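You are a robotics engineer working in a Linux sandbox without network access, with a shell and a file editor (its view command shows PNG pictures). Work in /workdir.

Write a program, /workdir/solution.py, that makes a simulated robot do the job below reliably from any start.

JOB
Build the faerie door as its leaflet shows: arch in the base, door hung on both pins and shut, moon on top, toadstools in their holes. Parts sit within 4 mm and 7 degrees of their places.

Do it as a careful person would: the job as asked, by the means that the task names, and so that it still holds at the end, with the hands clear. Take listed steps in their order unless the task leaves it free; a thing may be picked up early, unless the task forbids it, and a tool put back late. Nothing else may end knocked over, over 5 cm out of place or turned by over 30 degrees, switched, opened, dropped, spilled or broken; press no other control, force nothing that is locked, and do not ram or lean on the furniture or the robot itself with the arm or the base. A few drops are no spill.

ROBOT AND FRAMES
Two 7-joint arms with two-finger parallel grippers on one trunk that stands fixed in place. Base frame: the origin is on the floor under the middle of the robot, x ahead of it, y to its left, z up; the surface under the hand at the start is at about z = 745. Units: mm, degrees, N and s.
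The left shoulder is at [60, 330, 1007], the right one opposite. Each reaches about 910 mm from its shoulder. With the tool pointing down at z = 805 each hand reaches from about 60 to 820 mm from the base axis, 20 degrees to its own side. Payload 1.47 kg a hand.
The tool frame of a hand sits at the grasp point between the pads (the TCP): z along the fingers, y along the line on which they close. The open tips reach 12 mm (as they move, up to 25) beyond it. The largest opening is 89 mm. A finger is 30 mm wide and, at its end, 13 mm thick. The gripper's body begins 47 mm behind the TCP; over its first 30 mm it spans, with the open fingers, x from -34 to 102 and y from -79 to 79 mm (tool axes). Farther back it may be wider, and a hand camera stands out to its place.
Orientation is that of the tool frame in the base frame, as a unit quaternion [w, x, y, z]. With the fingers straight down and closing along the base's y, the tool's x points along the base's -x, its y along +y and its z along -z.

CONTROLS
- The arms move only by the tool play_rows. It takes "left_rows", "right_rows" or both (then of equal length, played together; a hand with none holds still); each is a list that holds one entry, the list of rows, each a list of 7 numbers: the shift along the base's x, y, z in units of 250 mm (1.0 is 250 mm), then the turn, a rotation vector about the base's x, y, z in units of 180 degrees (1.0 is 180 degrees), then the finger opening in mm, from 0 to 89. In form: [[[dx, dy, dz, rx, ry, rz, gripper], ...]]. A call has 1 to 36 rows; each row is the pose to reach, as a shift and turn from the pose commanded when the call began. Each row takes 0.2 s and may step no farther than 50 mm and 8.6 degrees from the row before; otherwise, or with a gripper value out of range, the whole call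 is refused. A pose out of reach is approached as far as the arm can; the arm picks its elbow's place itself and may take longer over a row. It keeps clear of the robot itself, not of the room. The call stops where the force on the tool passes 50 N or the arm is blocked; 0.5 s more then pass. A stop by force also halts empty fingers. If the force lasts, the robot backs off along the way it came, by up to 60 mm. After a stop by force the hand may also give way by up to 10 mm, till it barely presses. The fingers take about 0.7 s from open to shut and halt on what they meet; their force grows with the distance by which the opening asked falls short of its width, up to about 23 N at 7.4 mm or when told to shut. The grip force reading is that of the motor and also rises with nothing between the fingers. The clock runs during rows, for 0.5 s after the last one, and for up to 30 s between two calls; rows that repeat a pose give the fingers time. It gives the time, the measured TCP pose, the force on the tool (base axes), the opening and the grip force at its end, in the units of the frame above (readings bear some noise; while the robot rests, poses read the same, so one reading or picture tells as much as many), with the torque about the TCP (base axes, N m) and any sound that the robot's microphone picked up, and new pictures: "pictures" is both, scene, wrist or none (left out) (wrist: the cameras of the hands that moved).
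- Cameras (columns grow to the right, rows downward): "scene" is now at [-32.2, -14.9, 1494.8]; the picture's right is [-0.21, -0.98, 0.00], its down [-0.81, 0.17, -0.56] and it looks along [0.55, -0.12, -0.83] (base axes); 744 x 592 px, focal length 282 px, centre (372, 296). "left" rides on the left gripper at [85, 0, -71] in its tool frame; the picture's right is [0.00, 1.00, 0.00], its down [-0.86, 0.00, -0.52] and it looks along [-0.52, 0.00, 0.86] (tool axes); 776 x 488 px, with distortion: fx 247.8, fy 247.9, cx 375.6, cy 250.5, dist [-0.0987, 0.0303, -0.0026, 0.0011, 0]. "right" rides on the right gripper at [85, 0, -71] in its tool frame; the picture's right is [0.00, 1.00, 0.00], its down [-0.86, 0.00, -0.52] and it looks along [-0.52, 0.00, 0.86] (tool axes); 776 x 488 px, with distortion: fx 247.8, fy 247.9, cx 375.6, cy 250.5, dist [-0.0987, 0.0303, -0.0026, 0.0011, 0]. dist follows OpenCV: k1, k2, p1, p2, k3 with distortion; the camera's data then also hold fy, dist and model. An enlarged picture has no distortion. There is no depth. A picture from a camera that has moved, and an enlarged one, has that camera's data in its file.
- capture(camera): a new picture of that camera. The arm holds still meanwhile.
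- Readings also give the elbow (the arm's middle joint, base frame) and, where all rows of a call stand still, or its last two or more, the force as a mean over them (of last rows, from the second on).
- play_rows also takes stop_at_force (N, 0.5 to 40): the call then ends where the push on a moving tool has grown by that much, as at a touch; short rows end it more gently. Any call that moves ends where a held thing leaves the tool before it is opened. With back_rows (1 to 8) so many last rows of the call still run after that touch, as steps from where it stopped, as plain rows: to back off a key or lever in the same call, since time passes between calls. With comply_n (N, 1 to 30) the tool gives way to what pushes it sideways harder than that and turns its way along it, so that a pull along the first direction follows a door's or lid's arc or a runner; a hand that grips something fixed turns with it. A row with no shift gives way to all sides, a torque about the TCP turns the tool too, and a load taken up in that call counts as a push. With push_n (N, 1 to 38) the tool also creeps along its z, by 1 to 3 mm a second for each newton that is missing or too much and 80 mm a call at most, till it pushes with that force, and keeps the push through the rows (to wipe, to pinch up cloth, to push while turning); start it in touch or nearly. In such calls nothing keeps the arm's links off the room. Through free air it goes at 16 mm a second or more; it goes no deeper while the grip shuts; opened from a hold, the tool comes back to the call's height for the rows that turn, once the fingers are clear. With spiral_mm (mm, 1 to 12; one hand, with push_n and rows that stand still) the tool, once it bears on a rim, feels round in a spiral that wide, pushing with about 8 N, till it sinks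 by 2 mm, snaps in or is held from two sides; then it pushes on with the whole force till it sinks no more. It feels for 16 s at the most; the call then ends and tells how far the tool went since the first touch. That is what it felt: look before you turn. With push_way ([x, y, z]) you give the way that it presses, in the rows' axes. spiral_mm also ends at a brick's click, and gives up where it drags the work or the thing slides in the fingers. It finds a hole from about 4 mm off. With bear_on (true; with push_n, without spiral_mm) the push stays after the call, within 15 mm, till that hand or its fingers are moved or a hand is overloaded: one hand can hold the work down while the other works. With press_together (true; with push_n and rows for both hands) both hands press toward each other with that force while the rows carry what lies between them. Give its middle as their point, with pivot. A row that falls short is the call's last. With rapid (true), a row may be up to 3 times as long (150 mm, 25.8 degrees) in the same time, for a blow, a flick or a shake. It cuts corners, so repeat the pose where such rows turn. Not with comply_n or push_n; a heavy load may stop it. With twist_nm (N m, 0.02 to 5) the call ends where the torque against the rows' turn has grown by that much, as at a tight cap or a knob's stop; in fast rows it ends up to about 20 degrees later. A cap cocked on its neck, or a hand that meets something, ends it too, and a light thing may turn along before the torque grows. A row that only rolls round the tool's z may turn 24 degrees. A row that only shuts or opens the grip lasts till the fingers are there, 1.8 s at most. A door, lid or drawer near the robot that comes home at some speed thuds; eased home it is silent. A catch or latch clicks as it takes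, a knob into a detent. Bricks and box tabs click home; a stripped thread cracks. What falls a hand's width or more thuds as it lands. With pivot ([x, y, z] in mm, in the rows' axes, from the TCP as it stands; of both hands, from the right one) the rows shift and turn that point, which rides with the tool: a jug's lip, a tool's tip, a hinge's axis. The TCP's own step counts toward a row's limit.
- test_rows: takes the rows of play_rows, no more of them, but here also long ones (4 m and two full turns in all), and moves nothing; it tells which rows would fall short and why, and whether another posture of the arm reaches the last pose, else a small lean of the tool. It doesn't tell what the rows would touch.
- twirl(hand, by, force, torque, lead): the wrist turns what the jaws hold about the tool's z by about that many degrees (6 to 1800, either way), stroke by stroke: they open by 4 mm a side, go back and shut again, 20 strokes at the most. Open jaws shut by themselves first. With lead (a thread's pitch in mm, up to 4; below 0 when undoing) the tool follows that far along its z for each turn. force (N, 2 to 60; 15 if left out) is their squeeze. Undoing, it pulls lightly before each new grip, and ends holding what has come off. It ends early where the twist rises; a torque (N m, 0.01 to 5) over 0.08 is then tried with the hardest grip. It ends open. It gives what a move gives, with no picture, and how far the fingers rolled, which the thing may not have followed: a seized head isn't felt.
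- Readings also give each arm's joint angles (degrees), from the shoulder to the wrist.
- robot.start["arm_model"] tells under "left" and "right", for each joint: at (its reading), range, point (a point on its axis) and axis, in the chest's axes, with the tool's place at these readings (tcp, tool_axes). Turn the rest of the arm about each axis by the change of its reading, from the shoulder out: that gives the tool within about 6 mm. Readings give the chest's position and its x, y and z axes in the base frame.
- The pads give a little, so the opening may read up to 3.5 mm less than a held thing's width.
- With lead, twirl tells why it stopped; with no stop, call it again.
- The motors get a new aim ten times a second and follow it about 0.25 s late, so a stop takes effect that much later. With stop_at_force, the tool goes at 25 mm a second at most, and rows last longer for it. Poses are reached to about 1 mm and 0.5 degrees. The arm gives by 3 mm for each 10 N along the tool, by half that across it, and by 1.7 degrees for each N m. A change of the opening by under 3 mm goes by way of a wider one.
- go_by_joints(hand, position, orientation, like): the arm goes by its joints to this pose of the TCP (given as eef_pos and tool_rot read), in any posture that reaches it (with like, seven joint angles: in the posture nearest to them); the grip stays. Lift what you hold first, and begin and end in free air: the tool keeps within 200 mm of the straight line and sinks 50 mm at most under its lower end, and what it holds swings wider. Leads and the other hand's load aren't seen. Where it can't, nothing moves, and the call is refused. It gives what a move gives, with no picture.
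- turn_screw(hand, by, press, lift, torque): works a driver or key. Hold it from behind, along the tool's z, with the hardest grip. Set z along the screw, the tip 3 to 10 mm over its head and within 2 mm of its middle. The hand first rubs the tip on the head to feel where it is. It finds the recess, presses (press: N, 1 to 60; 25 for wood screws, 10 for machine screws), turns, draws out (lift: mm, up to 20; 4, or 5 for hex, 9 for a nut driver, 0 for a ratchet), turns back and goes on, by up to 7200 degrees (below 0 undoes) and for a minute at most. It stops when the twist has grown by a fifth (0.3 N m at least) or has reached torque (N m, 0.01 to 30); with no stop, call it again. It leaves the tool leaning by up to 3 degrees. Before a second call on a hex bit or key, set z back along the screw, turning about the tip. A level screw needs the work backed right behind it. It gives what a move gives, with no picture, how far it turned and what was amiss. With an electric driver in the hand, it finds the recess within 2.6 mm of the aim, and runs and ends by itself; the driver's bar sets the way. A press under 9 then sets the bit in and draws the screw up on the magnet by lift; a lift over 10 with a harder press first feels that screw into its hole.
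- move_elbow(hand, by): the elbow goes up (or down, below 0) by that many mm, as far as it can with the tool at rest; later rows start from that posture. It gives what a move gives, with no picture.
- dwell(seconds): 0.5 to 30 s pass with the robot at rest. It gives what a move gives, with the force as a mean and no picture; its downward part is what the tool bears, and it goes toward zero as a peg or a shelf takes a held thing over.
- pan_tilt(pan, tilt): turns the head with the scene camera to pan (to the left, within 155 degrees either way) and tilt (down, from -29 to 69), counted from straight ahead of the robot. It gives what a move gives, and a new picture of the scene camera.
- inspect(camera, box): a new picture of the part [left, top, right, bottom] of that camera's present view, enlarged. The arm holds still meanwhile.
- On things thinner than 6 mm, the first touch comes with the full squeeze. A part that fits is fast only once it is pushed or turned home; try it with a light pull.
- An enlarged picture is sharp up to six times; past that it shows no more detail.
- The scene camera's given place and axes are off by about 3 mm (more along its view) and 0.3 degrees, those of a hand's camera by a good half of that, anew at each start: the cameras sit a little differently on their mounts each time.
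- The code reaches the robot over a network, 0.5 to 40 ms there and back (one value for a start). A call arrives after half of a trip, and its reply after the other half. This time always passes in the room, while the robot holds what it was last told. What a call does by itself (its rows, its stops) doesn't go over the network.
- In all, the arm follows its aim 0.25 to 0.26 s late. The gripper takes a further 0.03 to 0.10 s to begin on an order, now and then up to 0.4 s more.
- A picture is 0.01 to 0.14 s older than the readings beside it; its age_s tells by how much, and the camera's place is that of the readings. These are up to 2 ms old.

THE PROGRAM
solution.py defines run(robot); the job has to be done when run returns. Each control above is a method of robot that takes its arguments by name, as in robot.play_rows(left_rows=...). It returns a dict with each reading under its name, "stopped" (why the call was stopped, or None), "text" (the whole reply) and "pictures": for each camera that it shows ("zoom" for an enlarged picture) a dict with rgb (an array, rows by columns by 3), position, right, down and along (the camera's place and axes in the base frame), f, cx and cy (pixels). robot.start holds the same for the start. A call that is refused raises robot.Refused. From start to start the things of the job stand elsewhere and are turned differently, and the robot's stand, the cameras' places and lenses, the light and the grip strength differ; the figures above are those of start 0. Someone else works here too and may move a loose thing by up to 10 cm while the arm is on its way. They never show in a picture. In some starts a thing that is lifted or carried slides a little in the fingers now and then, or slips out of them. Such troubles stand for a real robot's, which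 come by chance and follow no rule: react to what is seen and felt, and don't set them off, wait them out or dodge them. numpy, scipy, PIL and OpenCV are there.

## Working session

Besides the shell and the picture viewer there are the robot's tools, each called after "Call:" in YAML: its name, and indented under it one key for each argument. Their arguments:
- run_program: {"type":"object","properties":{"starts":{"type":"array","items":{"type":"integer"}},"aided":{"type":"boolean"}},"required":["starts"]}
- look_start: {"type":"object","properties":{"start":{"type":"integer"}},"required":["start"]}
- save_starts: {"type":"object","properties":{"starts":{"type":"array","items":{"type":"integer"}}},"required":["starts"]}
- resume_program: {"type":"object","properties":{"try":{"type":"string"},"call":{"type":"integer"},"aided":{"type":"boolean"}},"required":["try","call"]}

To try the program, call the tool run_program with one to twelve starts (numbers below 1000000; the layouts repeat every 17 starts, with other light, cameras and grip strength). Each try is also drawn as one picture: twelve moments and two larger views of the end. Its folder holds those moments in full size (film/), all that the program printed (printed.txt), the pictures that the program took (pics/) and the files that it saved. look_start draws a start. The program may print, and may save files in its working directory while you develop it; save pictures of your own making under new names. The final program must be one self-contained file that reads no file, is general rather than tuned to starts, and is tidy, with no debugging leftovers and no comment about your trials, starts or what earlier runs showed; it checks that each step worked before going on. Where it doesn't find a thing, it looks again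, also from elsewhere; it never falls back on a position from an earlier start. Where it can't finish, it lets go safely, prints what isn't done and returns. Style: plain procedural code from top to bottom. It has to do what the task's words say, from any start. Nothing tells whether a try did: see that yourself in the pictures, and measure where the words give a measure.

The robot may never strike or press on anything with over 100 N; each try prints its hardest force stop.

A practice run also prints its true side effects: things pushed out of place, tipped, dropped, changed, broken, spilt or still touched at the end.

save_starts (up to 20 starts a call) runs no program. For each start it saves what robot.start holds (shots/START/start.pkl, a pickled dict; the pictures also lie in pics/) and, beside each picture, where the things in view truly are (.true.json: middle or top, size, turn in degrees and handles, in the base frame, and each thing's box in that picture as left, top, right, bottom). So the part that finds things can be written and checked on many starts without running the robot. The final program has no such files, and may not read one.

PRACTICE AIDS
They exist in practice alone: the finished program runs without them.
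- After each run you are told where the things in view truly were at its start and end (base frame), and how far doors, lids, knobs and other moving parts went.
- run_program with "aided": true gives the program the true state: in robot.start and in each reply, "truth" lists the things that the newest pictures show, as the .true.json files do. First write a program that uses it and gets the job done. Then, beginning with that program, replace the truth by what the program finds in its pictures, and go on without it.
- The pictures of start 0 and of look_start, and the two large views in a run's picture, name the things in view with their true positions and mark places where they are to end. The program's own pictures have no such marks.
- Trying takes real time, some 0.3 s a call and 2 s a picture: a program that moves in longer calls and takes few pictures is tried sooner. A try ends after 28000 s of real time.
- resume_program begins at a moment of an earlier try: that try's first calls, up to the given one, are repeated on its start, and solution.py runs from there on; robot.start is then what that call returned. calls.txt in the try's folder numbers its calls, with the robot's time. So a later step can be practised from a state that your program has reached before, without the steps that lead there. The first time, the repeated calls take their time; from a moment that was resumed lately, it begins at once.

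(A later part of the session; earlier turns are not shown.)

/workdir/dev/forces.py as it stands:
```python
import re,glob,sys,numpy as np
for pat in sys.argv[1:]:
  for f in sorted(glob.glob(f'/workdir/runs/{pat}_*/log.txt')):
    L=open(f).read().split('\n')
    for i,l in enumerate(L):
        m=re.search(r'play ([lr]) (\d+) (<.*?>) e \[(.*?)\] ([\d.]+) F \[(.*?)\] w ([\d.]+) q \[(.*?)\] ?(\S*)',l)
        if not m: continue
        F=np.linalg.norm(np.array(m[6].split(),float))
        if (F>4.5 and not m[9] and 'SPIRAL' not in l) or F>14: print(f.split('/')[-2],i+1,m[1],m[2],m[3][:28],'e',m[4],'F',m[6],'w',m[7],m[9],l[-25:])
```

Call:
run_program:
  starts: [75,76,77,78,79,80,81,82,83,84]

```text
start 75: the program ran to its end; ended at 511 s after 228 calls; force stops 0; side effects: none; picture: runs/030_start75/film.png
truly, at the start (base frame, mm): mossy base middle [614.0, -78.0, 768.0], turned 91.0 degrees; stone arch middle [580.0, 140.0, 835.0], turned -90.0 degrees; teal faerie door middle [472.0, 148.0, 810.0], turned -90.0 degrees; gold moon topper middle [346.0, 112.0, 763.0], turned -75.0 degrees; red toadstool middle [479.0, 57.0, 792.0], turned 71.0 degrees; purple toadstool middle [378.0, -123.0, 783.0], turned -103.0 degrees; faerie door project board middle [517.0, 10.0, 755.0], turned -90.0 degrees; folded green t-shirt middle [507.0, 456.0, 776.0], turned -89.0 degrees; folded green t-shirt middle [517.0, 460.0, 755.0], turned -91.0 degrees; door leaflet middle [822.0, 100.0, 878.0], turned -91.0 degrees
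truly, at the end (base frame, mm): mossy base middle [614.0, -78.0, 768.0], turned 91.0 degrees; stone arch middle [589.0, -78.0, 848.0], turned 91.0 degrees; teal faerie door middle [600.0, -86.0, 842.0], turned 92.0 degrees; gold moon topper middle [582.0, -79.0, 938.0], turned -89.0 degrees; red toadstool middle [639.0, -9.0, 805.0], turned 69.0 degrees; purple toadstool middle [644.0, -152.0, 796.0], turned -101.0 degrees; folded green t-shirt middle [507.0, 456.0, 776.0], turned -89.0 degrees; folded green t-shirt middle [517.0, 460.0, 755.0], turned -91.0 degrees; purple t-shirt middle [531.0, -488.0, 783.0]
The faerie door is built.
calls 228 pics 81 clock 510.6 real 449

start 76: the program ran to its end; ended at 522 s after 235 calls; force stops 0; side effects: none; picture: runs/030_start76/film.png
truly, at the start (base frame, mm): mossy base middle [490.0, -262.0, 768.0], turned -97.0 degrees; stone arch middle [521.0, 8.0, 835.0], turned -90.0 degrees; teal faerie door middle [413.0, 15.0, 810.0], turned -90.0 degrees; gold moon topper middle [633.0, -165.0, 763.0], turned 58.0 degrees; red toadstool middle [638.0, -81.0, 783.0], turned 9.0 degrees; purple toadstool middle [373.0, -399.0, 774.0], turned -138.0 degrees; folded green t-shirt middle [457.0, 305.0, 776.0], turned -89.0 degrees; folded green t-shirt middle [467.0, 310.0, 755.0], turned -91.0 degrees; faerie door project board middle [459.0, -123.0, 755.0], turned -90.0 degrees; door leaflet middle [786.0, 111.0, 878.0], turned -91.0 degrees
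truly, at the end (base frame, mm): mossy base middle [490.0, -262.0, 768.0], turned -97.0 degrees; stone arch middle [514.0, -266.0, 848.0], turned -97.0 degrees; teal faerie door middle [505.0, -257.0, 842.0], turned -97.0 degrees; gold moon topper middle [520.0, -266.0, 938.0], turned 83.0 degrees; red toadstool middle [454.0, -326.0, 805.0], turned 12.0 degrees; purple toadstool middle [470.0, -185.0, 796.0], turned -95.0 degrees; folded green t-shirt middle [457.0, 305.0, 776.0], turned -89.0 degrees; folded green t-shirt middle [467.0, 310.0, 755.0], turned -91.0 degrees; half moon middle [422.0, 503.0, 751.0], turned -65.0 degrees; sign letter a middle [337.0, 497.0, 751.0], turned -70.0 degrees
The faerie door is built.
calls 235 pics 86 clock 521.7 real 467

start 77: the program ran to its end; ended at 490 s after 213 calls; force stops 0; side effects: none; picture: runs/030_start77/film.png
truly, at the start (base frame, mm): mossy base middle [633.0, -77.0, 768.0], turned -22.0 degrees; stone arch middle [582.0, 199.0, 835.0], turned -90.0 degrees; teal faerie door middle [473.0, 207.0, 810.0], turned -90.0 degrees; gold moon topper middle [343.0, 49.0, 763.0], turned 48.0 degrees; red toadstool middle [444.0, 106.0, 792.0], turned 72.0 degrees; purple toadstool middle [353.0, -148.0, 774.0], turned -32.0 degrees; faerie door project board middle [519.0, 69.0, 755.0], turned -90.0 degrees; purple t-shirt middle [531.0, -438.0, 783.0]; laundry tray middle [527.0, -430.0, 772.0], turned -90.0 degrees; folded green t-shirt middle [507.0, 505.0, 776.0], turned -89.0 degrees; door leaflet middle [807.0, 267.0, 878.0], turned -96.0 degrees
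truly, at the end (base frame, mm): mossy base middle [633.0, -77.0, 768.0], turned -22.0 degrees; stone arch middle [642.0, -54.0, 848.0], turned -22.0 degrees; teal faerie door middle [631.0, -60.0, 842.0], turned -21.0 degrees; gold moon topper middle [644.0, -48.0, 938.0], turned -23.0 degrees; red toadstool middle [687.0, -127.0, 805.0], turned 72.0 degrees; purple toadstool middle [554.0, -77.0, 796.0], turned -31.0 degrees; folded green t-shirt middle [507.0, 505.0, 776.0], turned -89.0 degrees; purple t-shirt middle [531.0, -438.0, 783.0]; folded green t-shirt middle [517.0, 509.0, 755.0], turned -91.0 degrees
The faerie door is built.
calls 213 pics 81 clock 490.4 real 427

start 78: the program ran to its end; ended at 633 s after 289 calls; force stops 0; side effects: none; picture: runs/030_start78/film.png
truly, at the start (base frame, mm): mossy base middle [571.0, -259.0, 768.0], turned -26.0 degrees; stone arch middle [530.0, 40.0, 835.0], turned -90.0 degrees; teal faerie door middle [422.0, 48.0, 810.0], turned -90.0 degrees; gold moon topper middle [442.0, -49.0, 772.0], turned 76.0 degrees; red toadstool middle [307.0, -134.0, 783.0], turned -164.0 degrees; purple toadstool middle [391.0, -312.0, 783.0], turned -21.0 degrees; faerie door project board middle [467.0, -90.0, 755.0], turned -90.0 degrees; purple t-shirt middle [481.0, -588.0, 783.0]; laundry tray middle [477.0, -580.0, 772.0], turned -90.0 degrees; folded green t-shirt middle [457.0, 355.0, 776.0], turned -89.0 degrees; folded green t-shirt middle [467.0, 360.0, 755.0], turned -91.0 degrees; door leaflet middle [779.0, 113.0, 878.0], turned -95.0 degrees
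truly, at the end (base frame, mm): mossy base middle [571.0, -259.0, 768.0], turned -26.0 degrees; stone arch middle [582.0, -236.0, 848.0], turned -25.0 degrees; teal faerie door middle [571.0, -243.0, 842.0], turned -26.0 degrees; gold moon topper middle [585.0, -231.0, 938.0], turned -26.0 degrees; red toadstool middle [621.0, -312.0, 805.0], turned 109.0 degrees; purple toadstool middle [493.0, -253.0, 796.0], turned -18.0 degrees; folded green t-shirt middle [457.0, 355.0, 776.0], turned -89.0 degrees; folded green t-shirt middle [467.0, 360.0, 755.0], turned -91.0 degrees; half moon middle [422.0, 553.0, 751.0], turned -65.0 degrees; sign letter a middle [337.0, 547.0, 751.0], turned -70.0 degrees
moon: the moon left the fingers
The faerie door is built.
calls 289 pics 109 clock 632.7 real 578

start 79: the program ran to its end; ended at 470 s after 213 calls; force stops 0; side effects: none; picture: runs/030_start79/film.png
truly, at the start (base frame, mm): mossy base middle [480.0, -65.0, 768.0], turned -134.0 degrees; stone arch middle [484.0, 213.0, 835.0], turned -92.0 degrees; teal faerie door middle [376.0, 225.0, 810.0], turned -92.0 degrees; gold moon topper middle [307.0, 163.0, 772.0], turned -128.0 degrees; red toadstool middle [322.0, -233.0, 783.0], turned 139.0 degrees; purple toadstool middle [408.0, 138.0, 783.0], turned 166.0 degrees; faerie door project board middle [416.0, 85.0, 755.0], turned -92.0 degrees; purple t-shirt middle [431.0, -438.0, 783.0]; door leaflet middle [731.0, 200.0, 878.0], turned -89.0 degrees; laundry tray middle [427.0, -430.0, 772.0], turned -90.0 degrees; folded green t-shirt middle [407.0, 505.0, 776.0], turned -89.0 degrees
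truly, at the end (base frame, mm): mossy base middle [480.0, -65.0, 768.0], turned -134.0 degrees; stone arch middle [498.0, -82.0, 848.0], turned -134.0 degrees; teal faerie door middle [496.0, -69.0, 842.0], turned -134.0 degrees; gold moon topper middle [503.0, -86.0, 938.0], turned -133.0 degrees; red toadstool middle [414.0, -95.0, 805.0], turned 147.0 degrees; purple toadstool middle [510.0, 8.0, 796.0], turned 167.0 degrees; purple t-shirt middle [431.0, -438.0, 783.0]; folded green t-shirt middle [407.0, 505.0, 776.0], turned -89.0 degrees; laundry tray middle [427.0, -430.0, 772.0], turned -90.0 degrees; folded green t-shirt middle [417.0, 510.0, 755.0], turned -91.0 degrees
The faerie door is built.
calls 213 pics 83 clock 469.8 real 415

start 80: the program ran to its end; ended at 454 s after 204 calls; force stops 0; side effects: none; picture: runs/030_start80/film.png
truly, at the start (base frame, mm): mossy base middle [506.0, -314.0, 768.0], turned -147.0 degrees; stone arch middle [594.0, 11.0, 835.0], turned -97.0 degrees; teal faerie door middle [487.0, 33.0, 810.0], turned -97.0 degrees; gold moon topper middle [496.0, -68.0, 772.0], turned -113.0 degrees; red toadstool middle [346.0, -216.0, 783.0], turned 123.0 degrees; purple toadstool middle [377.0, -92.0, 783.0], turned 131.0 degrees; faerie door project board middle [514.0, -110.0, 755.0], turned -97.0 degrees; purple t-shirt middle [531.0, -588.0, 783.0]; laundry tray middle [527.0, -580.0, 772.0], turned -90.0 degrees; door leaflet middle [843.0, 125.0, 878.0], turned -93.0 degrees
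truly, at the end (base frame, mm): mossy base middle [506.0, -314.0, 768.0], turned -147.0 degrees; stone arch middle [519.0, -335.0, 848.0], turned -147.0 degrees; teal faerie door middle [520.0, -322.0, 842.0], turned -146.0 degrees; gold moon topper middle [523.0, -340.0, 938.0], turned -146.0 degrees; red toadstool middle [434.0, -330.0, 805.0], turned 153.0 degrees; purple toadstool middle [552.0, -249.0, 796.0], turned 128.0 degrees; folded green t-shirt middle [507.0, 355.0, 776.0], turned -89.0 degrees; folded green t-shirt middle [517.0, 359.0, 755.0], turned -91.0 degrees; sign letter a middle [387.0, 547.0, 751.0], turned -70.0 degrees
The faerie door is built.
calls 204 pics 81 clock 454.1 real 406

start 81: the program ran to its end; ended at 595 s after 281 calls; force stops 0; side effects: none; picture: runs/030_start81/film.png
truly, at the start (base frame, mm): mossy base middle [481.0, -158.0, 768.0], turned 161.0 degrees; stone arch middle [513.0, 103.0, 835.0], turned -94.0 degrees; teal faerie door middle [405.0, 119.0, 810.0], turned -94.0 degrees; gold moon topper middle [620.0, 96.0, 763.0], turned -90.0 degrees; red toadstool middle [305.0, -9.0, 792.0], turned -121.0 degrees; purple toadstool middle [365.0, -344.0, 774.0], turned -115.0 degrees; faerie door project board middle [440.0, -22.0, 755.0], turned -94.0 degrees; door leaflet middle [770.0, 159.0, 878.0], turned -97.0 degrees; folded green t-shirt middle [457.0, 405.0, 776.0], turned -89.0 degrees; folded green t-shirt middle [467.0, 410.0, 755.0], turned -91.0 degrees; purple t-shirt middle [481.0, -538.0, 783.0]; laundry tray middle [477.0, -530.0, 772.0], turned -90.0 degrees
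truly, at the end (base frame, mm): mossy base middle [481.0, -158.0, 768.0], turned 161.0 degrees; stone arch middle [472.0, -181.0, 848.0], turned 161.0 degrees; teal faerie door middle [483.0, -174.0, 842.0], turned 161.0 degrees; gold moon topper middle [470.0, -188.0, 938.0], turned -20.0 degrees; red toadstool middle [425.0, -111.0, 805.0], turned -119.0 degrees; purple toadstool middle [560.0, -155.0, 796.0], turned -117.0 degrees; folded green t-shirt middle [457.0, 405.0, 776.0], turned -89.0 degrees; folded green t-shirt middle [467.0, 410.0, 755.0], turned -91.0 degrees
The faerie door is built.
calls 281 pics 106 clock 594.5 real 524

start 82: the program ran to its end; ended at 504 s after 229 calls; force stops 0; side effects: none; picture: runs/030_start82/film.png
truly, at the start (base frame, mm): mossy base middle [544.0, -176.0, 768.0], turned -7.0 degrees; stone arch middle [480.0, 90.0, 835.0], turned -90.0 degrees; teal faerie door middle [372.0, 98.0, 810.0], turned -90.0 degrees; gold moon topper middle [251.0, -76.0, 763.0], turned 58.0 degrees; red toadstool middle [503.0, -50.0, 792.0], turned -34.0 degrees; purple toadstool middle [390.0, 16.0, 783.0], turned 121.0 degrees; faerie door project board middle [417.0, -40.0, 755.0], turned -90.0 degrees; purple t-shirt middle [431.0, -538.0, 783.0]; folded green t-shirt middle [407.0, 405.0, 776.0], turned -89.0 degrees; door leaflet middle [732.0, 179.0, 878.0], turned -86.0 degrees; laundry tray middle [427.0, -530.0, 772.0], turned -90.0 degrees
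truly, at the end (base frame, mm): mossy base middle [544.0, -176.0, 768.0], turned -7.0 degrees; stone arch middle [548.0, -151.0, 848.0], turned -7.0 degrees; teal faerie door middle [539.0, -161.0, 842.0], turned -6.0 degrees; gold moon topper middle [548.0, -145.0, 938.0], turned 173.0 degrees; red toadstool middle [609.0, -211.0, 805.0], turned -38.0 degrees; purple toadstool middle [469.0, -196.0, 796.0], turned 123.0 degrees; folded green t-shirt middle [407.0, 405.0, 776.0], turned -89.0 degrees; folded green t-shirt middle [417.0, 410.0, 755.0], turned -91.0 degrees; purple t-shirt middle [431.0, -538.0, 783.0]
moon: the left arm did not get there (None)
The faerie door is built.
calls 229 pics 81 clock 503.9 real 448

start 83: the program ran to its end; ended at 1465 s after 570 calls; force stops 0; side effects: none; picture: runs/030_start83/film.png
truly, at the start (base frame, mm): mossy base middle [489.0, -66.0, 768.0], turned -154.0 degrees; stone arch middle [488.0, 109.0, 835.0], turned -91.0 degrees; teal faerie door middle [380.0, 118.0, 810.0], turned -91.0 degrees; gold moon topper middle [262.0, 51.0, 763.0], turned 141.0 degrees; red toadstool middle [604.0, 148.0, 762.0], turned 98.0 degrees; purple toadstool middle [234.0, -173.0, 774.0], turned -16.0 degrees; folded green t-shirt middle [407.0, 455.0, 776.0], turned -89.0 degrees; door leaflet middle [738.0, 209.0, 878.0], turned -89.0 degrees; folded green t-shirt middle [417.0, 460.0, 755.0], turned -91.0 degrees; faerie door project board middle [422.0, -20.0, 755.0], turned -91.0 degrees; purple t-shirt middle [431.0, -488.0, 783.0]; laundry tray middle [427.0, -480.0, 772.0], turned -90.0 degrees
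truly, at the end (base frame, mm): mossy base middle [489.0, -78.0, 768.0], turned -147.0 degrees; stone arch middle [498.0, -93.0, 848.0], turned -147.0 degrees; teal faerie door middle [497.0, -75.0, 840.0], turned -155.0 degrees; gold moon topper middle [497.0, -91.0, 938.0], turned -151.0 degrees; red toadstool middle [416.0, -93.0, 805.0], turned 80.0 degrees; purple toadstool middle [535.0, -14.0, 796.0], turned -16.0 degrees; folded green t-shirt middle [407.0, 455.0, 776.0], turned -89.0 degrees; folded green t-shirt middle [417.0, 460.0, 755.0], turned -91.0 degrees; purple t-shirt middle [431.0, -488.0, 783.0]; laundry tray middle [427.0, -480.0, 772.0], turned -90.0 degrees
red: the red has slid too far in the fingers
The moon is not to be found.
door: there is no way to move the door
The moon is not to be found.
Not done: moon
calls 570 pics 211 clock 1464.5 real 1214

start 84: the program ran to its end; ended at 547 s after 246 calls; force stops 0; side effects: none; picture: runs/030_start84/film.png
truly, at the start (base frame, mm): mossy base middle [511.0, -66.0, 768.0], turned -172.0 degrees; stone arch middle [478.0, 102.0, 835.0], turned -90.0 degrees; teal faerie door middle [370.0, 111.0, 810.0], turned -90.0 degrees; gold moon topper middle [345.0, -332.0, 763.0], turned -19.0 degrees; red toadstool middle [302.0, -32.0, 792.0], turned 170.0 degrees; purple toadstool middle [236.0, -282.0, 774.0], turned 96.0 degrees; folded green t-shirt middle [407.0, 405.0, 776.0], turned -89.0 degrees; faerie door project board middle [414.0, -27.0, 755.0], turned -90.0 degrees; folded green t-shirt middle [417.0, 410.0, 755.0], turned -91.0 degrees; door leaflet middle [745.0, 173.0, 878.0], turned -90.0 degrees; purple t-shirt middle [431.0, -538.0,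 783.0]; laundry tray middle [427.0, -530.0, 772.0], turned -90.0 degrees
truly, at the end (base frame, mm): mossy base middle [518.0, -93.0, 768.0], turned 179.0 degrees; stone arch middle [518.0, -118.0, 848.0], turned 179.0 degrees; teal faerie door middle [526.0, -107.0, 842.0], turned 180.0 degrees; gold moon topper middle [517.0, -124.0, 938.0], turned -1.0 degrees; red toadstool middle [450.0, -65.0, 805.0], turned 162.0 degrees; purple toadstool middle [592.0, -65.0, 796.0], turned 98.0 degrees; folded green t-shirt middle [407.0, 405.0, 776.0], turned -89.0 degrees; folded green t-shirt middle [417.0, 410.0, 755.0], turned -91.0 degrees; purple t-shirt middle [431.0, -538.0, 783.0]
door: the door left the fingers
The faerie door is built.
calls 246 pics 93 clock 547.0 real 485
```

```bash
cd /workdir; python3 dev/forces.py 030; grep -n "fit_part\|!!\|HEARD\|recover\|survey\|shut_door\|next_move\|unfinished\| hold \|lower ->" runs/030_start83/log.txt | cut -c1-220 | head -120
```

```text
030_start83 224 r 61 <401.1,-65.7,841.6 yaw-24.0  e -2.1  3.7  1.  F -1.9  4.8  0.4 w 13.9  6 -23 136 -78  73 159]   
030_start83 232 r 64 <394.7,-82.3,841.6 yaw-19.9  e -1.2 -1.   0.6 F -4.8 -0.7  1.1 w 14.0  1  -8 143 -85  78 163]   
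030_start83 577 r 13 <494.1,-132.7,958.4 yaw-60.0 e  3.1 -1.   3.1 F 1.9 1.  6.  w 88.9  4  -2 114  16  66  70]   
26: 28   50s  survey 
41: 41   76s  fit_part arch 
49: 46   87s   next_move arch -> [arch,left,grasp(0, 0, 0)c5<0.0,0.0,141.7 yaw180.0 z(0.000,0.000,-1.00)>,goal(base<0.0,32.0,13.7 yaw0.0 z(0.000,0.000,1.00)>)] (1.0s)
63: 58  110s     hold arch #18 [0.76, 0.74] shift [ 0.4  0.3 -0.2] turn [-0.1 -0.  -0.1] [0.76, 0.76] 
69: 65  120s     hold arch #21 [0.75, 0.7] shift [0.1 0.2 0.2] turn [-0.1  0.2 -0.1] [0.78, 0.78] 
70: 65  120s    lower -> True
82: 71  129s  fit_part -> True
83: 71  129s  fit_part door 
91: 75  135s   next_move door -> [door,left,grasp(0, 0, 0)c4<0.0,0.0,104.4 yaw180.0 z(0.000,0.000,-1.00)>,goal(arch<-27.0,-59.3,18.0 yaw-70.0 z(0.000,0.000,1.00)>)] (0.6s)
107: 89  155s     hold door #30 [0.86, 0.75] shift [-0.2 -0.2 -0.5] turn [ 0.1 -0.3 -0.5] [0.81, 0.81] 
110: 94  162s     hold door #33 [0.87, 0.76] shift [-0.2  0.1 -0. ] turn [-0.1 -0.2 -0.1] [0.81, 0.81] 
116:101  172s     hold door #36 [0.86, 0.77] shift [0.3 0.  0.1] turn [-0.  -0.1  0.1] [0.77, 0.77, 0.13] 
117:101  172s    lower -> True
129:107  188s   shut_door 
144:115  210s  fit_part -> True
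145:115  210s  fit_part moon 
152:120  223s   next_move moon -> [moon,right,grasp(2, 0, 0)c6<0.0,0.0,35.6 yaw90.0 z(0.000,0.000,-1.00)>,goal(arch<0.0,0.0,153.0 yaw180.0 z(0.000,0.000,1.00)>)] (1.2s)
167:136  255s     hold moon #47 [0.81, 0.75] shift [-0.   1.1  3.2] turn [-1.5 -0.2  0.8] [0.63, 0.63] 
170:141  260s     hold moon #50 [0.82, 0.72] shift [ 0.2  0.6 -0.1] turn [-1.   0.3  0.3] [0.7, 0.69] 
176:147  269s     hold moon #54 [0.82, 0.77] shift [-0.   0.1  0.1] turn [-0.5  0.7  0.1] [0.71, 0.72] 
177:147  269s    lower -> False
182:152  276s     hold moon #58 [0.82, 0.73] shift [-0.2  0.1  0.1] turn [-0.3 -0.3 -0. ] [0.71, 0.71] 
187:158  285s     hold moon #61 [0.83, 0.77] shift [ 0.1  0.1 -0.1] turn [-0.1  0.5 -0.1] [0.69, 0.69] 
188:158  285s    lower -> True
199:164  297s  fit_part -> True
200:164  297s  fit_part red 
210:170  312s   next_move red -> [red,right,grasp(1, -80, 180)c24<0.0,16.4,36.9 yaw-90.0 z(0.000,-0.985,-0.17)>,goal(base<68.0,-26.0,13.0 yaw-140.0 z(0.000,0.000,1.00)>)] (4.0s)
236:198  412s     hold red #73 [0.53, 0.59] shift [ 21.1   0.2 -15.7] turn [ -0.7 -80.9   1.1] [0.02, 0.73, 0.27, 0.18] 
237:198  412s     !! line_up the red has slid too far in the fingers
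238:198  412s    !! put the red has slid too far in the fingers
239:198  412s   recover 
246:204  429s       hold red #77 [0.32, 0.54] shift [-2.6 -0.4  0.2] turn [ 1.  -1.3 -0. ] [0.47, 0.14, 0.1, 0.48] 
250:210  435s       hold red #80 [0.39, 0.57] shift [ 4.3  0.2 -1.2] turn [ 0.2 -3.5 -0. ] [0.42, 0.22, 0.13, 0.42] 
254:216  441s       hold red #83 [0.51, 0.58] shift [-0.6 -0.1  0.9] turn [-0.1 -0.1  0. ] [0.45, 0.11, 0.22, 0.41] 
260:220  444s      lower -> True
275:230  460s   next_move red -> [red,right,grasp(0, -60, 0)c1<0.0,7.5,67.0 yaw90.0 z(0.000,-0.866,-0.50)>,goal(base<68.0,-26.0,13.0 yaw180.0 z(0.000,0.000,1.00)>)] (2.1s)
289:245  489s     hold red #90 [0.0, 0.69] shift [-2.3 -0.5  3.3] turn [ 0.1 -1.7 -0.2] [0.48, 0.36] 
291:249  493s     hold red #93 [0.0, 0.67] shift [ 0.1 -0.1 -0.5] turn [ 0.   0.9 -0. ] [0.51, 0.42] 
296:255  500s     hold red #96 [0.0, 0.66] shift [-1.   0.   1.4] turn [-0.  -1.3 -0. ] [0.38, 0.37, 0.11] 
297:255  500s    lower -> True
309:261  510s  fit_part -> True
310:261  510s  fit_part purple 
318:265  523s   next_move purple -> [purple,left,grasp(0, 0, 0)c0<0.0,0.0,56.0 yaw90.0 z(0.000,0.000,-1.00)>,goal(base<-73.9,-28.0,13.0 yaw0.0 z(0.000,0.000,1.00)>)] (1.8s)
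335:282  546s     hold purple #105 [0.67, 0.59] shift [-0.   0.  -1.1] turn [-0.3  0.  -0. ] [0.62, 0.59] 
339:287  552s     hold purple #108 [0.65, 0.59] shift [ 0.3 -0.1  0.4] turn [0.  0.6 0. ] [0.55, 0.55] 
340:287  552s    lower -> True
352:294  565s  fit_part -> True
353:294  565s  unfinished 
364:301  582s  unfinished -> [arch,door,moon]
365:301  582s  fit_part arch 
375:305  589s  fit_part -> True
376:305  589s  fit_part door 
416:322  623s     survey 
436:338  656s     survey 
457:357  695s     survey 
478:375  730s     survey 
499:392  763s     survey 
518:404  786s   next_move door -> None (186.1s)
520:404  845s    !! shove there is no way to move the door
521:404  845s   recover 
531:409  862s  fit_part -> True
532:409  862s  fit_part moon 
540:413  870s    survey 
561:431  898s    survey 
583:449  928s    survey 
605:467  958s    survey 
644:483  993s   next_move moon -> None (2.1s)
666:494 1022s    survey 
692:515 1067s    survey 
721:536 1112s    survey 
743:551 1149s    survey 
767:569 1212s  fit_part -> False
```

View /workdir/runs/030_start83/film.png

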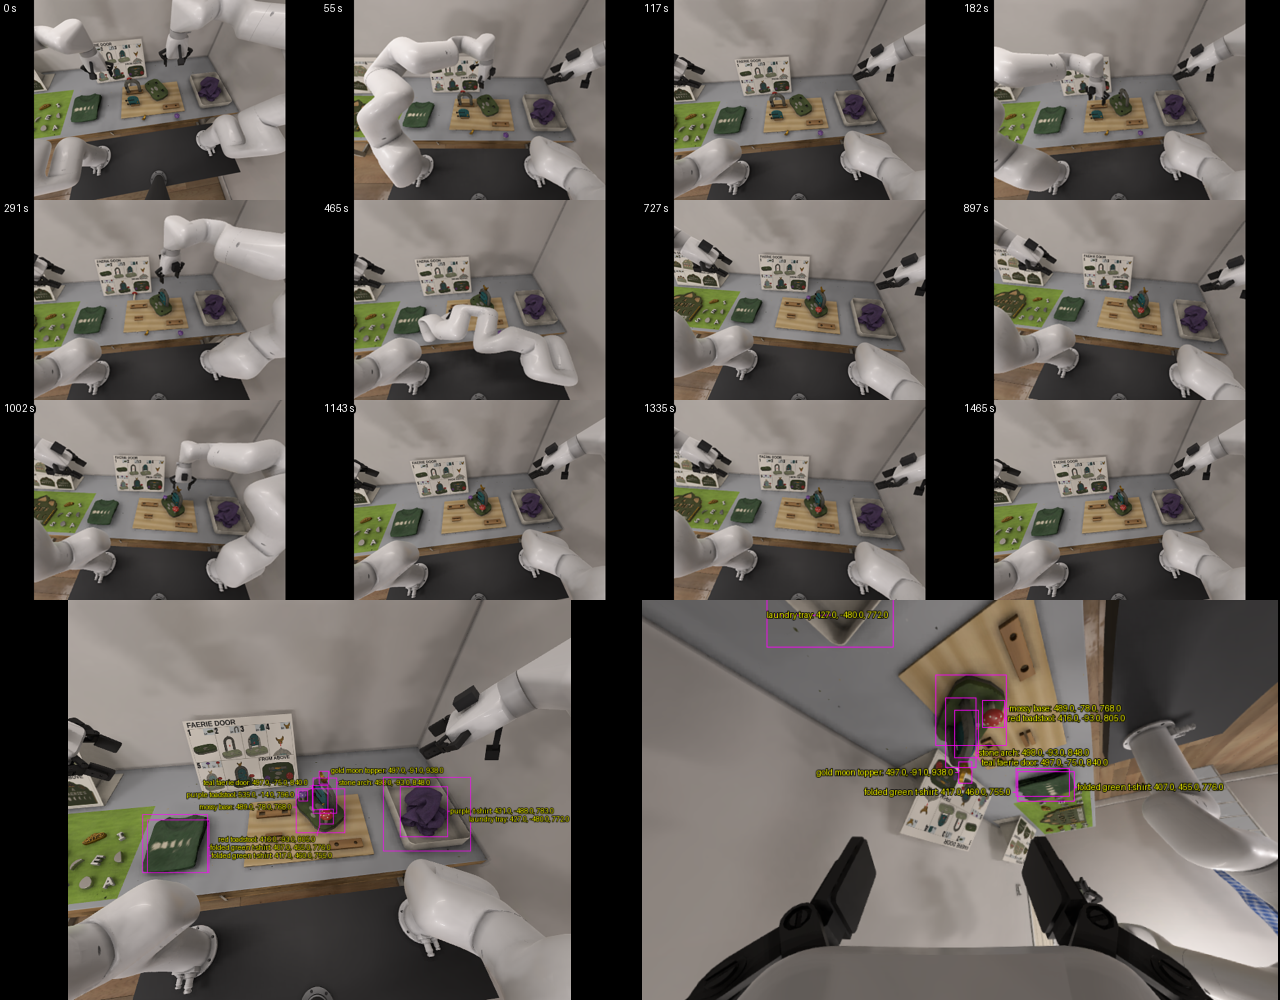

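```bash
cd /workdir; sed -n 200,300p runs/030_start83/log.txt | cut -c1-235
```

```text
164  297s  fit_part red 
164  297s   locate red 
167  303s    play l 18 <631.5,178.5,902.0 yaw90.0 z(-0.000,-0.259,-0.97)> e [-1.1  0.1  0.7] 0.6 F [ 0.4 -0.3 -0.8] w 88.7 q [17 24 -9 97 22 58 88]   
169  307s    play l 24 <626.5,143.7,906.2 yaw-30.0 z(0.000,0.000,-1.00)> e [ 1.1  0.1 -0.4] 0.3 F [0.2 0.4 0.1] w 88.7 q [ 13  27   6  90  -4  62 -10]   
170  308s    measure red [#66,#67] <567.7,151.5,751.8 yaw-92.1 z(0.955,-0.094,0.28)> sure 0.68 moved [1.4 2.6] 
170  308s    measure red [#66,#67] <690.4,139.5,783.2 yaw-93.0 z(-0.982,0.087,-0.17)> sure 0.26 moved [2.5 4.7] 
170  308s   locate -> True
170  309s    plan_move red -> None (0.9s)
170  309s    plan_move red -> None (0.4s)
170  312s    plan_move red -> [right,grasp(1, -80, 180)c24<0.0,16.4,36.9 yaw-90.0 z(0.000,-0.985,-0.17)>,goal(base<68.0,-26.0,13.0 yaw-140.0 z(0.000,0.000,1.00)>)] (2.7s)
170  312s   next_move red -> [red,right,grasp(1, -80, 180)c24<0.0,16.4,36.9 yaw-90.0 z(0.000,-0.985,-0.17)>,goal(base<68.0,-26.0,13.0 yaw-140.0 z(0.000,0.000,1.00)>)] (4.0s)
170  312s   take right red grasp(1, -80, 180)c24<0.0,16.4,36.9 yaw-90.0 z(0.000,-0.985,-0.17)> 
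171  315s    play l 8 <627.5,143.7,1015.8 yaw-29.9 z(0.005,0.003,-1.00)> e [ 0.9 -0.7 -0.1] 0.1 F [-0.3  0.8 -0.6] w 88.7 q [ 13  25   7  76  -3  79 -10]   
174  321s    play r 25 <592.2,149.1,834.6 yaw-5.6 z(0.109,-0.011,-0.99)> e [ 0.8  0.6 -0.2] 0.3 F [-0.3 -0.3  0. ] w 28.2 q [42 58  3 52 -8 66 52]   
175  322s    measure red [#68] <567.8,151.5,751.8 yaw84.3 z(0.955,-0.095,0.28)> sure 0.61 moved [0.1 0. ] 
176  322s    play r 1 <593.4,149.0,824.6 yaw-5.7 z(0.109,-0.011,-0.99)> e [ 0.3 -0.8  0.1] 0.2 F [0.4 0.9 0.9] w 28.2 q [42 58  3 54 -8 64 52]   
177  323s    play r 1 <593.4,149.0,824.6 yaw-5.7 z(0.109,-0.011,-0.99)> e [-0.4  0.3 -0.4] 0.1 F [0.5 0.4 0.1] w 28.2 q [42 58  3 54 -8 64 52]   
178  324s    play r 12 <598.5,148.5,777.9 yaw-5.7 z(0.109,-0.011,-0.99)> e [-0.7  1.5  0.6] 0.1 F [ 0.3  0.  -0.6] w 28.2 q [42 63  3 53 -8 61 52] 4  
179  324s    play r 1 <598.5,148.5,777.9 yaw-5.7 z(0.109,-0.011,-0.99)> e [-0.3 -0.5  0.7] 0.6 F [0.  0.3 0. ] w 28.2 q [42 63  3 52 -8 61 53] 4  
180  325s    play r 1 <598.5,148.5,777.9 yaw-5.7 z(0.109,-0.011,-0.99)> e [-0.4  0.4 -0.7] 0.2 F [ 0.6  0.  -0.3] w 28.2 q [42 62  3 53 -8 60 52] 4  
181  325s    play r 1 <598.5,148.5,777.9 yaw-5.7 z(0.109,-0.011,-0.99)> e [ 0.7 -0.8  0.4] 0.2 F [-0.2  0.4 -0.4] w 28.2 q [41 62  3 53 -8 60 52] 4  
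182  327s    play r 6 <599.2,147.7,778.3 yaw-5.6 z(0.110,-0.007,-0.99)> e [-0.1  0.  -0.2] 0.1 F [ 0.  -0.1 -0.2] w 13.6 q [41 62  3 53 -8 60 52]   
183  329s    play r 11 <599.1,147.7,803.1 yaw-5.6 z(0.108,-0.007,-0.99)> e [0.2 0.2 0.2] 0.0 F [-0.1 -0.5  0.1] w 13.6 q [41 60  3 53 -8 63 52]   
183  329s   put right goal(base<68.0,-26.0,13.0 yaw-140.0 z(0.000,0.000,1.00)>) 
185  345s    play r 61 <401.1,-65.7,841.6 yaw-24.0 z(0.900,-0.401,-0.17)> e [-2.1  3.7  1. ] 0.6 F [-1.9  4.8  0.4] w 13.9 q [ 93  26 -23 136 -78  73 159]   
186  346s    measure base [#69] <488.7,-65.9,754.0 yaw-154.0 z(-0.000,-0.000,1.00)> sure 0.02 moved [0.1 0. ] 
186  346s    measure base [#69] <482.6,-72.1,753.9 yaw-155.0 z(-0.000,0.000,1.00)> sure 0.17 moved [8.6 1. ] 
186  346s    locate base 
189  373s     play r 80 <541.5,-35.7,946.1 yaw30.0 z(-0.224,-0.129,-0.97)> e [1.3 0.3 0.8] 0.3 F [ 0.  -0.4 -0.2] w 13.4 q [ 38  34 -10  72   5  90  -2]   
191  383s     play r 35 <464.9,-15.0,946.1 yaw120.0 z(0.129,-0.224,-0.97)> e [-1.3  0.4  0. ] 0.2 F [-0.5  0.2  0.5] w 13.4 q [ 44  12   0 106 -16  67 -69]   
192  384s     measure base [#70,#71] <482.0,-76.2,754.0 yaw-149.9 z(-0.000,-0.000,1.00)> sure 0.73 moved [12.3  4.1] 
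192  384s    locate -> True
194  407s    play r 64 <394.7,-82.3,841.6 yaw-19.9 z(0.926,-0.335,-0.17)> e [-1.2 -1.   0.6] 0.5 F [-4.8 -0.7  1.1] w 14.0 q [ 79  21  -8 143 -85  78 163]   
195  408s    measure base [#72] <486.4,-77.3,754.2 yaw-148.4 z(-0.000,-0.000,1.00)> sure 0.61 moved [4.6 1.4] 
195  408s    measure base [#72] <486.5,-77.3,754.2 yaw-148.4 z(-0.000,-0.000,1.00)> sure 0.60 moved [4.6 1.5] 
195  408s    line_up right goal(base<68.0,-26.0,13.0 yaw-140.0 z(0.000,0.000,1.00)>) 
198  412s     hold red #73 [0.53, 0.59] shift [ 21.1   0.2 -15.7] turn [ -0.7 -80.9   1.1] [0.02, 0.73, 0.27, 0.18] 
198  412s     !! line_up the red has slid too far in the fingers
198  412s    !! put the red has slid too far in the fingers
198  412s   recover 
198  412s    put_down right 
198  412s     put right goal(board<-90.5,-32.6,33.0 yaw120.0 z(0.866,0.500,0.00)>) 
200  425s      play r 51 <390.2,73.3,814.7 yaw-59.7 z(0.477,-0.816,-0.33)> e [-0.6  0.1 -0.2] 0.3 F [-1.1 -0.1 -1.5] w 13.6 q [ 77  60  -9  70 -42 103 141]   
201  426s      measure board [#76] <422.7,-20.4,745.0 yaw-90.6 z(-0.000,0.000,1.00)> sure 0.48 moved [0.9 0.3] 
201  426s      measure board [#76] <422.7,-20.4,745.0 yaw-90.6 z(-0.000,0.000,1.00)> sure 0.48 moved [0.8 0.3] 
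201  426s      line_up right goal(board<-90.5,-32.6,33.0 yaw120.0 z(0.866,0.500,0.00)>) 
204  429s       hold red #77 [0.32, 0.54] shift [-2.6 -0.4  0.2] turn [ 1.  -1.3 -0. ] [0.47, 0.14, 0.1, 0.48] 
205  430s       play r 2 <389.9,72.0,809.1 yaw-59.5 z(0.470,-0.828,-0.31)> e [-0.5  1.2 -1.3] 0.3 F [-0.5 -0.4 -0.8] w 13.6 q [ 78  62  -9  68 -42 104 140] 5  
206  431s       play r 1 <389.9,72.0,809.1 yaw-59.5 z(0.470,-0.828,-0.31)> e [ 1.1 -0.6  0.5] 0.3 F [-0.6 -0.3 -0.7] w 13.6 q [ 77  62  -9  68 -41 105 140] 5  
207  432s       play r 1 <389.9,72.0,809.1 yaw-59.5 z(0.470,-0.828,-0.31)> e [ 0.2  0.9 -0.7] 0.3 F [-0.2 -0.1 -0.2] w 13.6 q [ 78  62  -9  68 -42 104 140] 5  
210  435s       hold red #80 [0.39, 0.57] shift [ 4.3  0.2 -1.2] turn [ 0.2 -3.5 -0. ] [0.42, 0.22, 0.13, 0.42] 
211  436s       play r 2 <389.6,72.9,804.5 yaw-59.5 z(0.476,-0.844,-0.25)> e [ 0.1 -1.   0.4] 0.3 F [-0.2  0.9  0.8] w 13.6 q [ 78  65 -10  65 -42 107 140] 5  
212  437s       play r 1 <389.6,72.9,804.5 yaw-59.5 z(0.476,-0.844,-0.25)> e [ 0.1 -0.1 -0.4] 0.7 F [-0.8  0.  -0.4] w 13.6 q [ 78  67 -10  63 -42 108 139] 5  
213  438s       play r 1 <389.6,72.9,804.5 yaw-59.5 z(0.476,-0.844,-0.25)> e [-0.   0.3  0.1] 0.5 F [ 0.4  0.3 -0.6] w 13.6 q [ 78  65 -10  65 -42 107 140] 5  
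216  441s       hold red #83 [0.51, 0.58] shift [-0.6 -0.1  0.9] turn [-0.1 -0.1  0. ] [0.45, 0.11, 0.22, 0.41] 
217  442s       play r 3 <389.2,73.5,795.3 yaw-59.4 z(0.477,-0.844,-0.25)> e [-0.4  0.9  0.4] 0.2 F [ 0.2  0.5 -0.3] w 13.6 q [ 78  67 -10  63 -42 107 140] 5  
218  442s       play r 1 <389.2,73.5,795.3 yaw-59.4 z(0.477,-0.844,-0.25)> e [ 0.6 -0.8 -0. ] 0.2 F [-0.6 -0.2  0.2] w 13.6 q [ 78  67 -10  64 -42 107 140] 5  
219  443s       play r 1 <389.2,73.5,795.3 yaw-59.4 z(0.477,-0.844,-0.25)> e [-0.2  0.7  0.2] 0.4 F [ 0.1 -0.3 -1.5] w 13.6 q [ 78  68 -10  63 -42 108 140] 5  
219  443s      lower right goal(board<-90.5,-32.6,33.0 yaw120.0 z(0.866,0.500,0.00)>) False 
220  444s       play r 5 <389.2,73.5,788.8 yaw-59.4 z(0.477,-0.844,-0.25)> e [-0.4 -0.8  2.4] 0.4 F [-0.4  0.  -1. ] w 13.6 q [ 78  67 -10  64 -42 106 141] 3 ose now lies on the row's line, as far along as the tool got 
220  444s      lower -> True
220  444s      let_go right 
221  446s       play r 6 <388.8,72.7,791.2 yaw-60.0 z(0.479,-0.841,-0.25)> e [-0.1  0.1  1.1] 0.0 F [-0.2 -0.1 -0.3] w 27.5 q [ 78  67 -10  64 -42 106 140]   
222  447s       play r 8 <369.8,106.2,801.2 yaw-60.0 z(0.479,-0.841,-0.25)> e [ 0.1 -0.3 -0.8] 0.0 F [ 0.  -0.6 -0.3] w 27.5 q [ 80  74 -10  50 -41 113 136]   
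223  448s    play r 15 <210.6,-72.6,1027.9 yaw-60.0 z(0.479,-0.841,-0.25)> e [ 133.5  186.8 -209.3] 0.3 F [ 1.4 -0.5  0.8] w 27.5 q [ 84  73 -13  49 -38 116 135]   
224  449s    play r 14 <195.1,-71.1,1026.2 yaw-59.6 z(0.474,-0.843,-0.25)> e [ 147.9  186.6 -207.9] 0.0 F [ 0.7  0.2 -0.3] w 27.5 q [ 84  73 -13  48 -38 116 135]   
225  451s   locate red 
227  454s    play l 14 <441.6,41.3,912.2 yaw60.0 z(-0.129,-0.224,-0.97)> e [-0.7  0.6  0.6] 0.3 F [-0.4 -0.1 -0.1] w 88.7 q [ 30   5   1 122  18  54  80]   
229  457s    play l 27 <451.1,-5.9,912.2 yaw-30.0 z(-0.224,0.129,-0.97)> e [ 0.9  0.1 -0.5] 0.3 F [-1.1 -0.3  0.4] w 88.7 q [31 24 11 93 -2 78 12]   
230  458s    measure red [#86,#87] <383.1,72.0,763.3 yaw32.9 z(0.528,-0.817,0.23)> sure 0.63 moved [16.5 14. ] 
230  458s    measure red [#86,#87] <452.8,-40.2,775.2 yaw27.1 z(-0.452,0.884,0.12)> sure 0.07 moved [2.7 7.2] 
230  458s   locate -> True
230  458s    plan_move red -> None (0.5s)
230  459s    plan_move red -> None (0.5s)
230  460s    plan_move red -> [right,grasp(0, -60, 0)c1<0.0,7.5,67.0 yaw90.0 z(0.000,-0.866,-0.50)>,goal(base<68.0,-26.0,13.0 yaw180.0 z(0.000,0.000,1.00)>)] (1.2s)
230  460s   next_move red -> [red,right,grasp(0, -60, 0)c1<0.0,7.5,67.0 yaw90.0 z(0.000,-0.866,-0.50)>,goal(base<68.0,-26.0,13.0 yaw180.0 z(0.000,0.000,1.00)>)] (2.1s)
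230  460s   take right red grasp(0, -60, 0)c1<0.0,7.5,67.0 yaw90.0 z(0.000,-0.866,-0.50)> 
231  462s    play l 8 <458.6,-9.7,1020.7 yaw-30.2 z(-0.221,0.132,-0.97)> e [-1.   0.7 -0.1] 0.0 F [0.2 0.6 0.1] w 88.7 q [31 23 11 77 -2 95 12]   
234  470s    play r 23 <426.6,4.7,841.7 yaw122.9 z(-0.156,0.241,-0.96)> e [-0.   0.1 -0.7] 0.3 F [ 0.1 -0.5 -0.1] w 61.4 q [  33   14    4  122   23   44 -103]   
235  471s    measure red [#88] <382.1,71.1,763.3 yaw33.5 z(0.538,-0.811,0.23)> sure 0.66 moved [1.4 0.6] 
236  471s    play r 1 <424.8,6.7,832.2 yaw123.5 z(-0.159,0.238,-0.96)> e [ 0.2  0.1 -0.1] 0.3 F [-0.6  0.2  0. ] w 61.4 q [  33   16    4  122   23   44 -103]   
237  473s    play r 13 <417.2,18.2,786.0 yaw123.5 z(-0.159,0.238,-0.96)> e [-0.7 -0.2  0.4] 0.4 F [ 0.3 -0.5 -0.2] w 61.4 q [  33   21    6  123   25   36 -104] 4  
238  475s    play r 6 <416.5,18.0,786.4 yaw123.5 z(-0.157,0.244,-0.96)> e [0.2 0.2 0.3] 0.0 F [-0.2  0.3  0.2] w 46.7 q [  33   21    6  123   25   36 -104]   
239  477s    play r 11 <416.7,18.2,811.7 yaw123.5 z(-0.157,0.244,-0.96)> e [-0.2 -0.7  0. ] 0.2 F [ 0.7  0.1 -1.1] w 46.7 q [  33   18    6  123   24   40 -103]   
239  477s   put right goal(base<68.0,-26.0,13.0 yaw180.0 z(0.000,0.000,1.00)>) 
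241  486s    play r 40 <410.6,-83.8,871.1 yaw121.6 z(0.453,-0.738,-0.50)> e [ 0.4 -0.   0.7] 0.1 F [ 0.4 -0.6 -0.7] w 46.7 q [ 65  22  -5 118 -49  82 -36]   
242  487s    measure base [#89] <487.8,-77.6,754.3 yaw-147.9 z(-0.000,-0.000,1.00)> sure 0.81 moved [1.3 0.6] 
242  487s    measure base [#89] <487.8,-77.6,754.3 yaw-147.9 z(-0.000,-0.000,1.00)> sure 0.81 moved [1.3 0.6] 
242  487s    line_up right goal(base<68.0,-26.0,13.0 yaw180.0 z(0.000,0.000,1.00)>) 
245  489s     hold red #90 [0.0, 0.69] shift [-2.3 -0.5  3.3] turn [ 0.1 -1.7 -0.2] [0.48, 0.36] 
246  491s     play r 3 <411.1,-83.0,863.1 yaw121.7 z(0.455,-0.719,-0.53)> e [0.2 0.3 0.1] 0.3 F [-0.4 -0.3 -0.7] w 46.7 q [ 64  22  -5 119 -49  80 -35] 5  
249  493s     hold red #93 [0.0, 0.67] shift [ 0.1 -0.1 -0.5] turn [ 0.   0.9 -0. ] [0.51, 0.42] 
250  495s     play r 3 <410.7,-82.5,852.7 yaw121.6 z(0.460,-0.726,-0.51)> e [-0.1  0.5 -0.7] 0.2 F [-0.7  0.3  0.4] w 46.7 q [ 65  23  -5 119 -49  79 -34] 5  
251  495s     play r 1 <410.7,-82.5,852.7 yaw121.6 z(0.460,-0.726,-0.51)> e [-0.   0.5 -0.2] 0.2 F [-0.5  0.  -0.4] w 46.7 q [ 65  23  -5 119 -49  79 -34] 5  
251  495s    lower right goal(base<68.0,-26.0,13.0 yaw180.0 z(0.000,0.000,1.00)>) False 
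252  498s     play r 15 <410.7,-82.5,831.2 yaw121.6 z(0.460,-0.726,-0.51)> e [-0.  -0.9  2.6] 0.3 F [ 0.1 -0.2 -0.8] w 46.7 q [ 64  26  -5 119 -50  78 -33] 3 ose now lies on the row's line, as far along as the tool got 
255  500s     hold red #96 [0.0, 0.66] shift [-1.   0.   1.4] turn [-0.  -1.3 -0. ] [0.38, 0.37, 0.11] 
255  500s    lower -> True
255  500s    let_go right 
256  502s     play r 6 <410.7,-83.4,833.8 yaw122.1 z(0.459,-0.728,-0.51)> e [0. 0. 0.] 0.1 F [ 0.5  0.1 -0.2] w 61.0 q [ 64  26  -5 119 -50  78 -33]   
257  503s     play r 10 <385.4,-43.3,861.8 yaw122.1 z(0.459,-0.728,-0.51)> e [ 0.5 -0.3 -0.7] 0.4 F [-0.1 -0.1  0.4] w 61.0 q [ 67  26  -2 113 -46  85 -34]   
```

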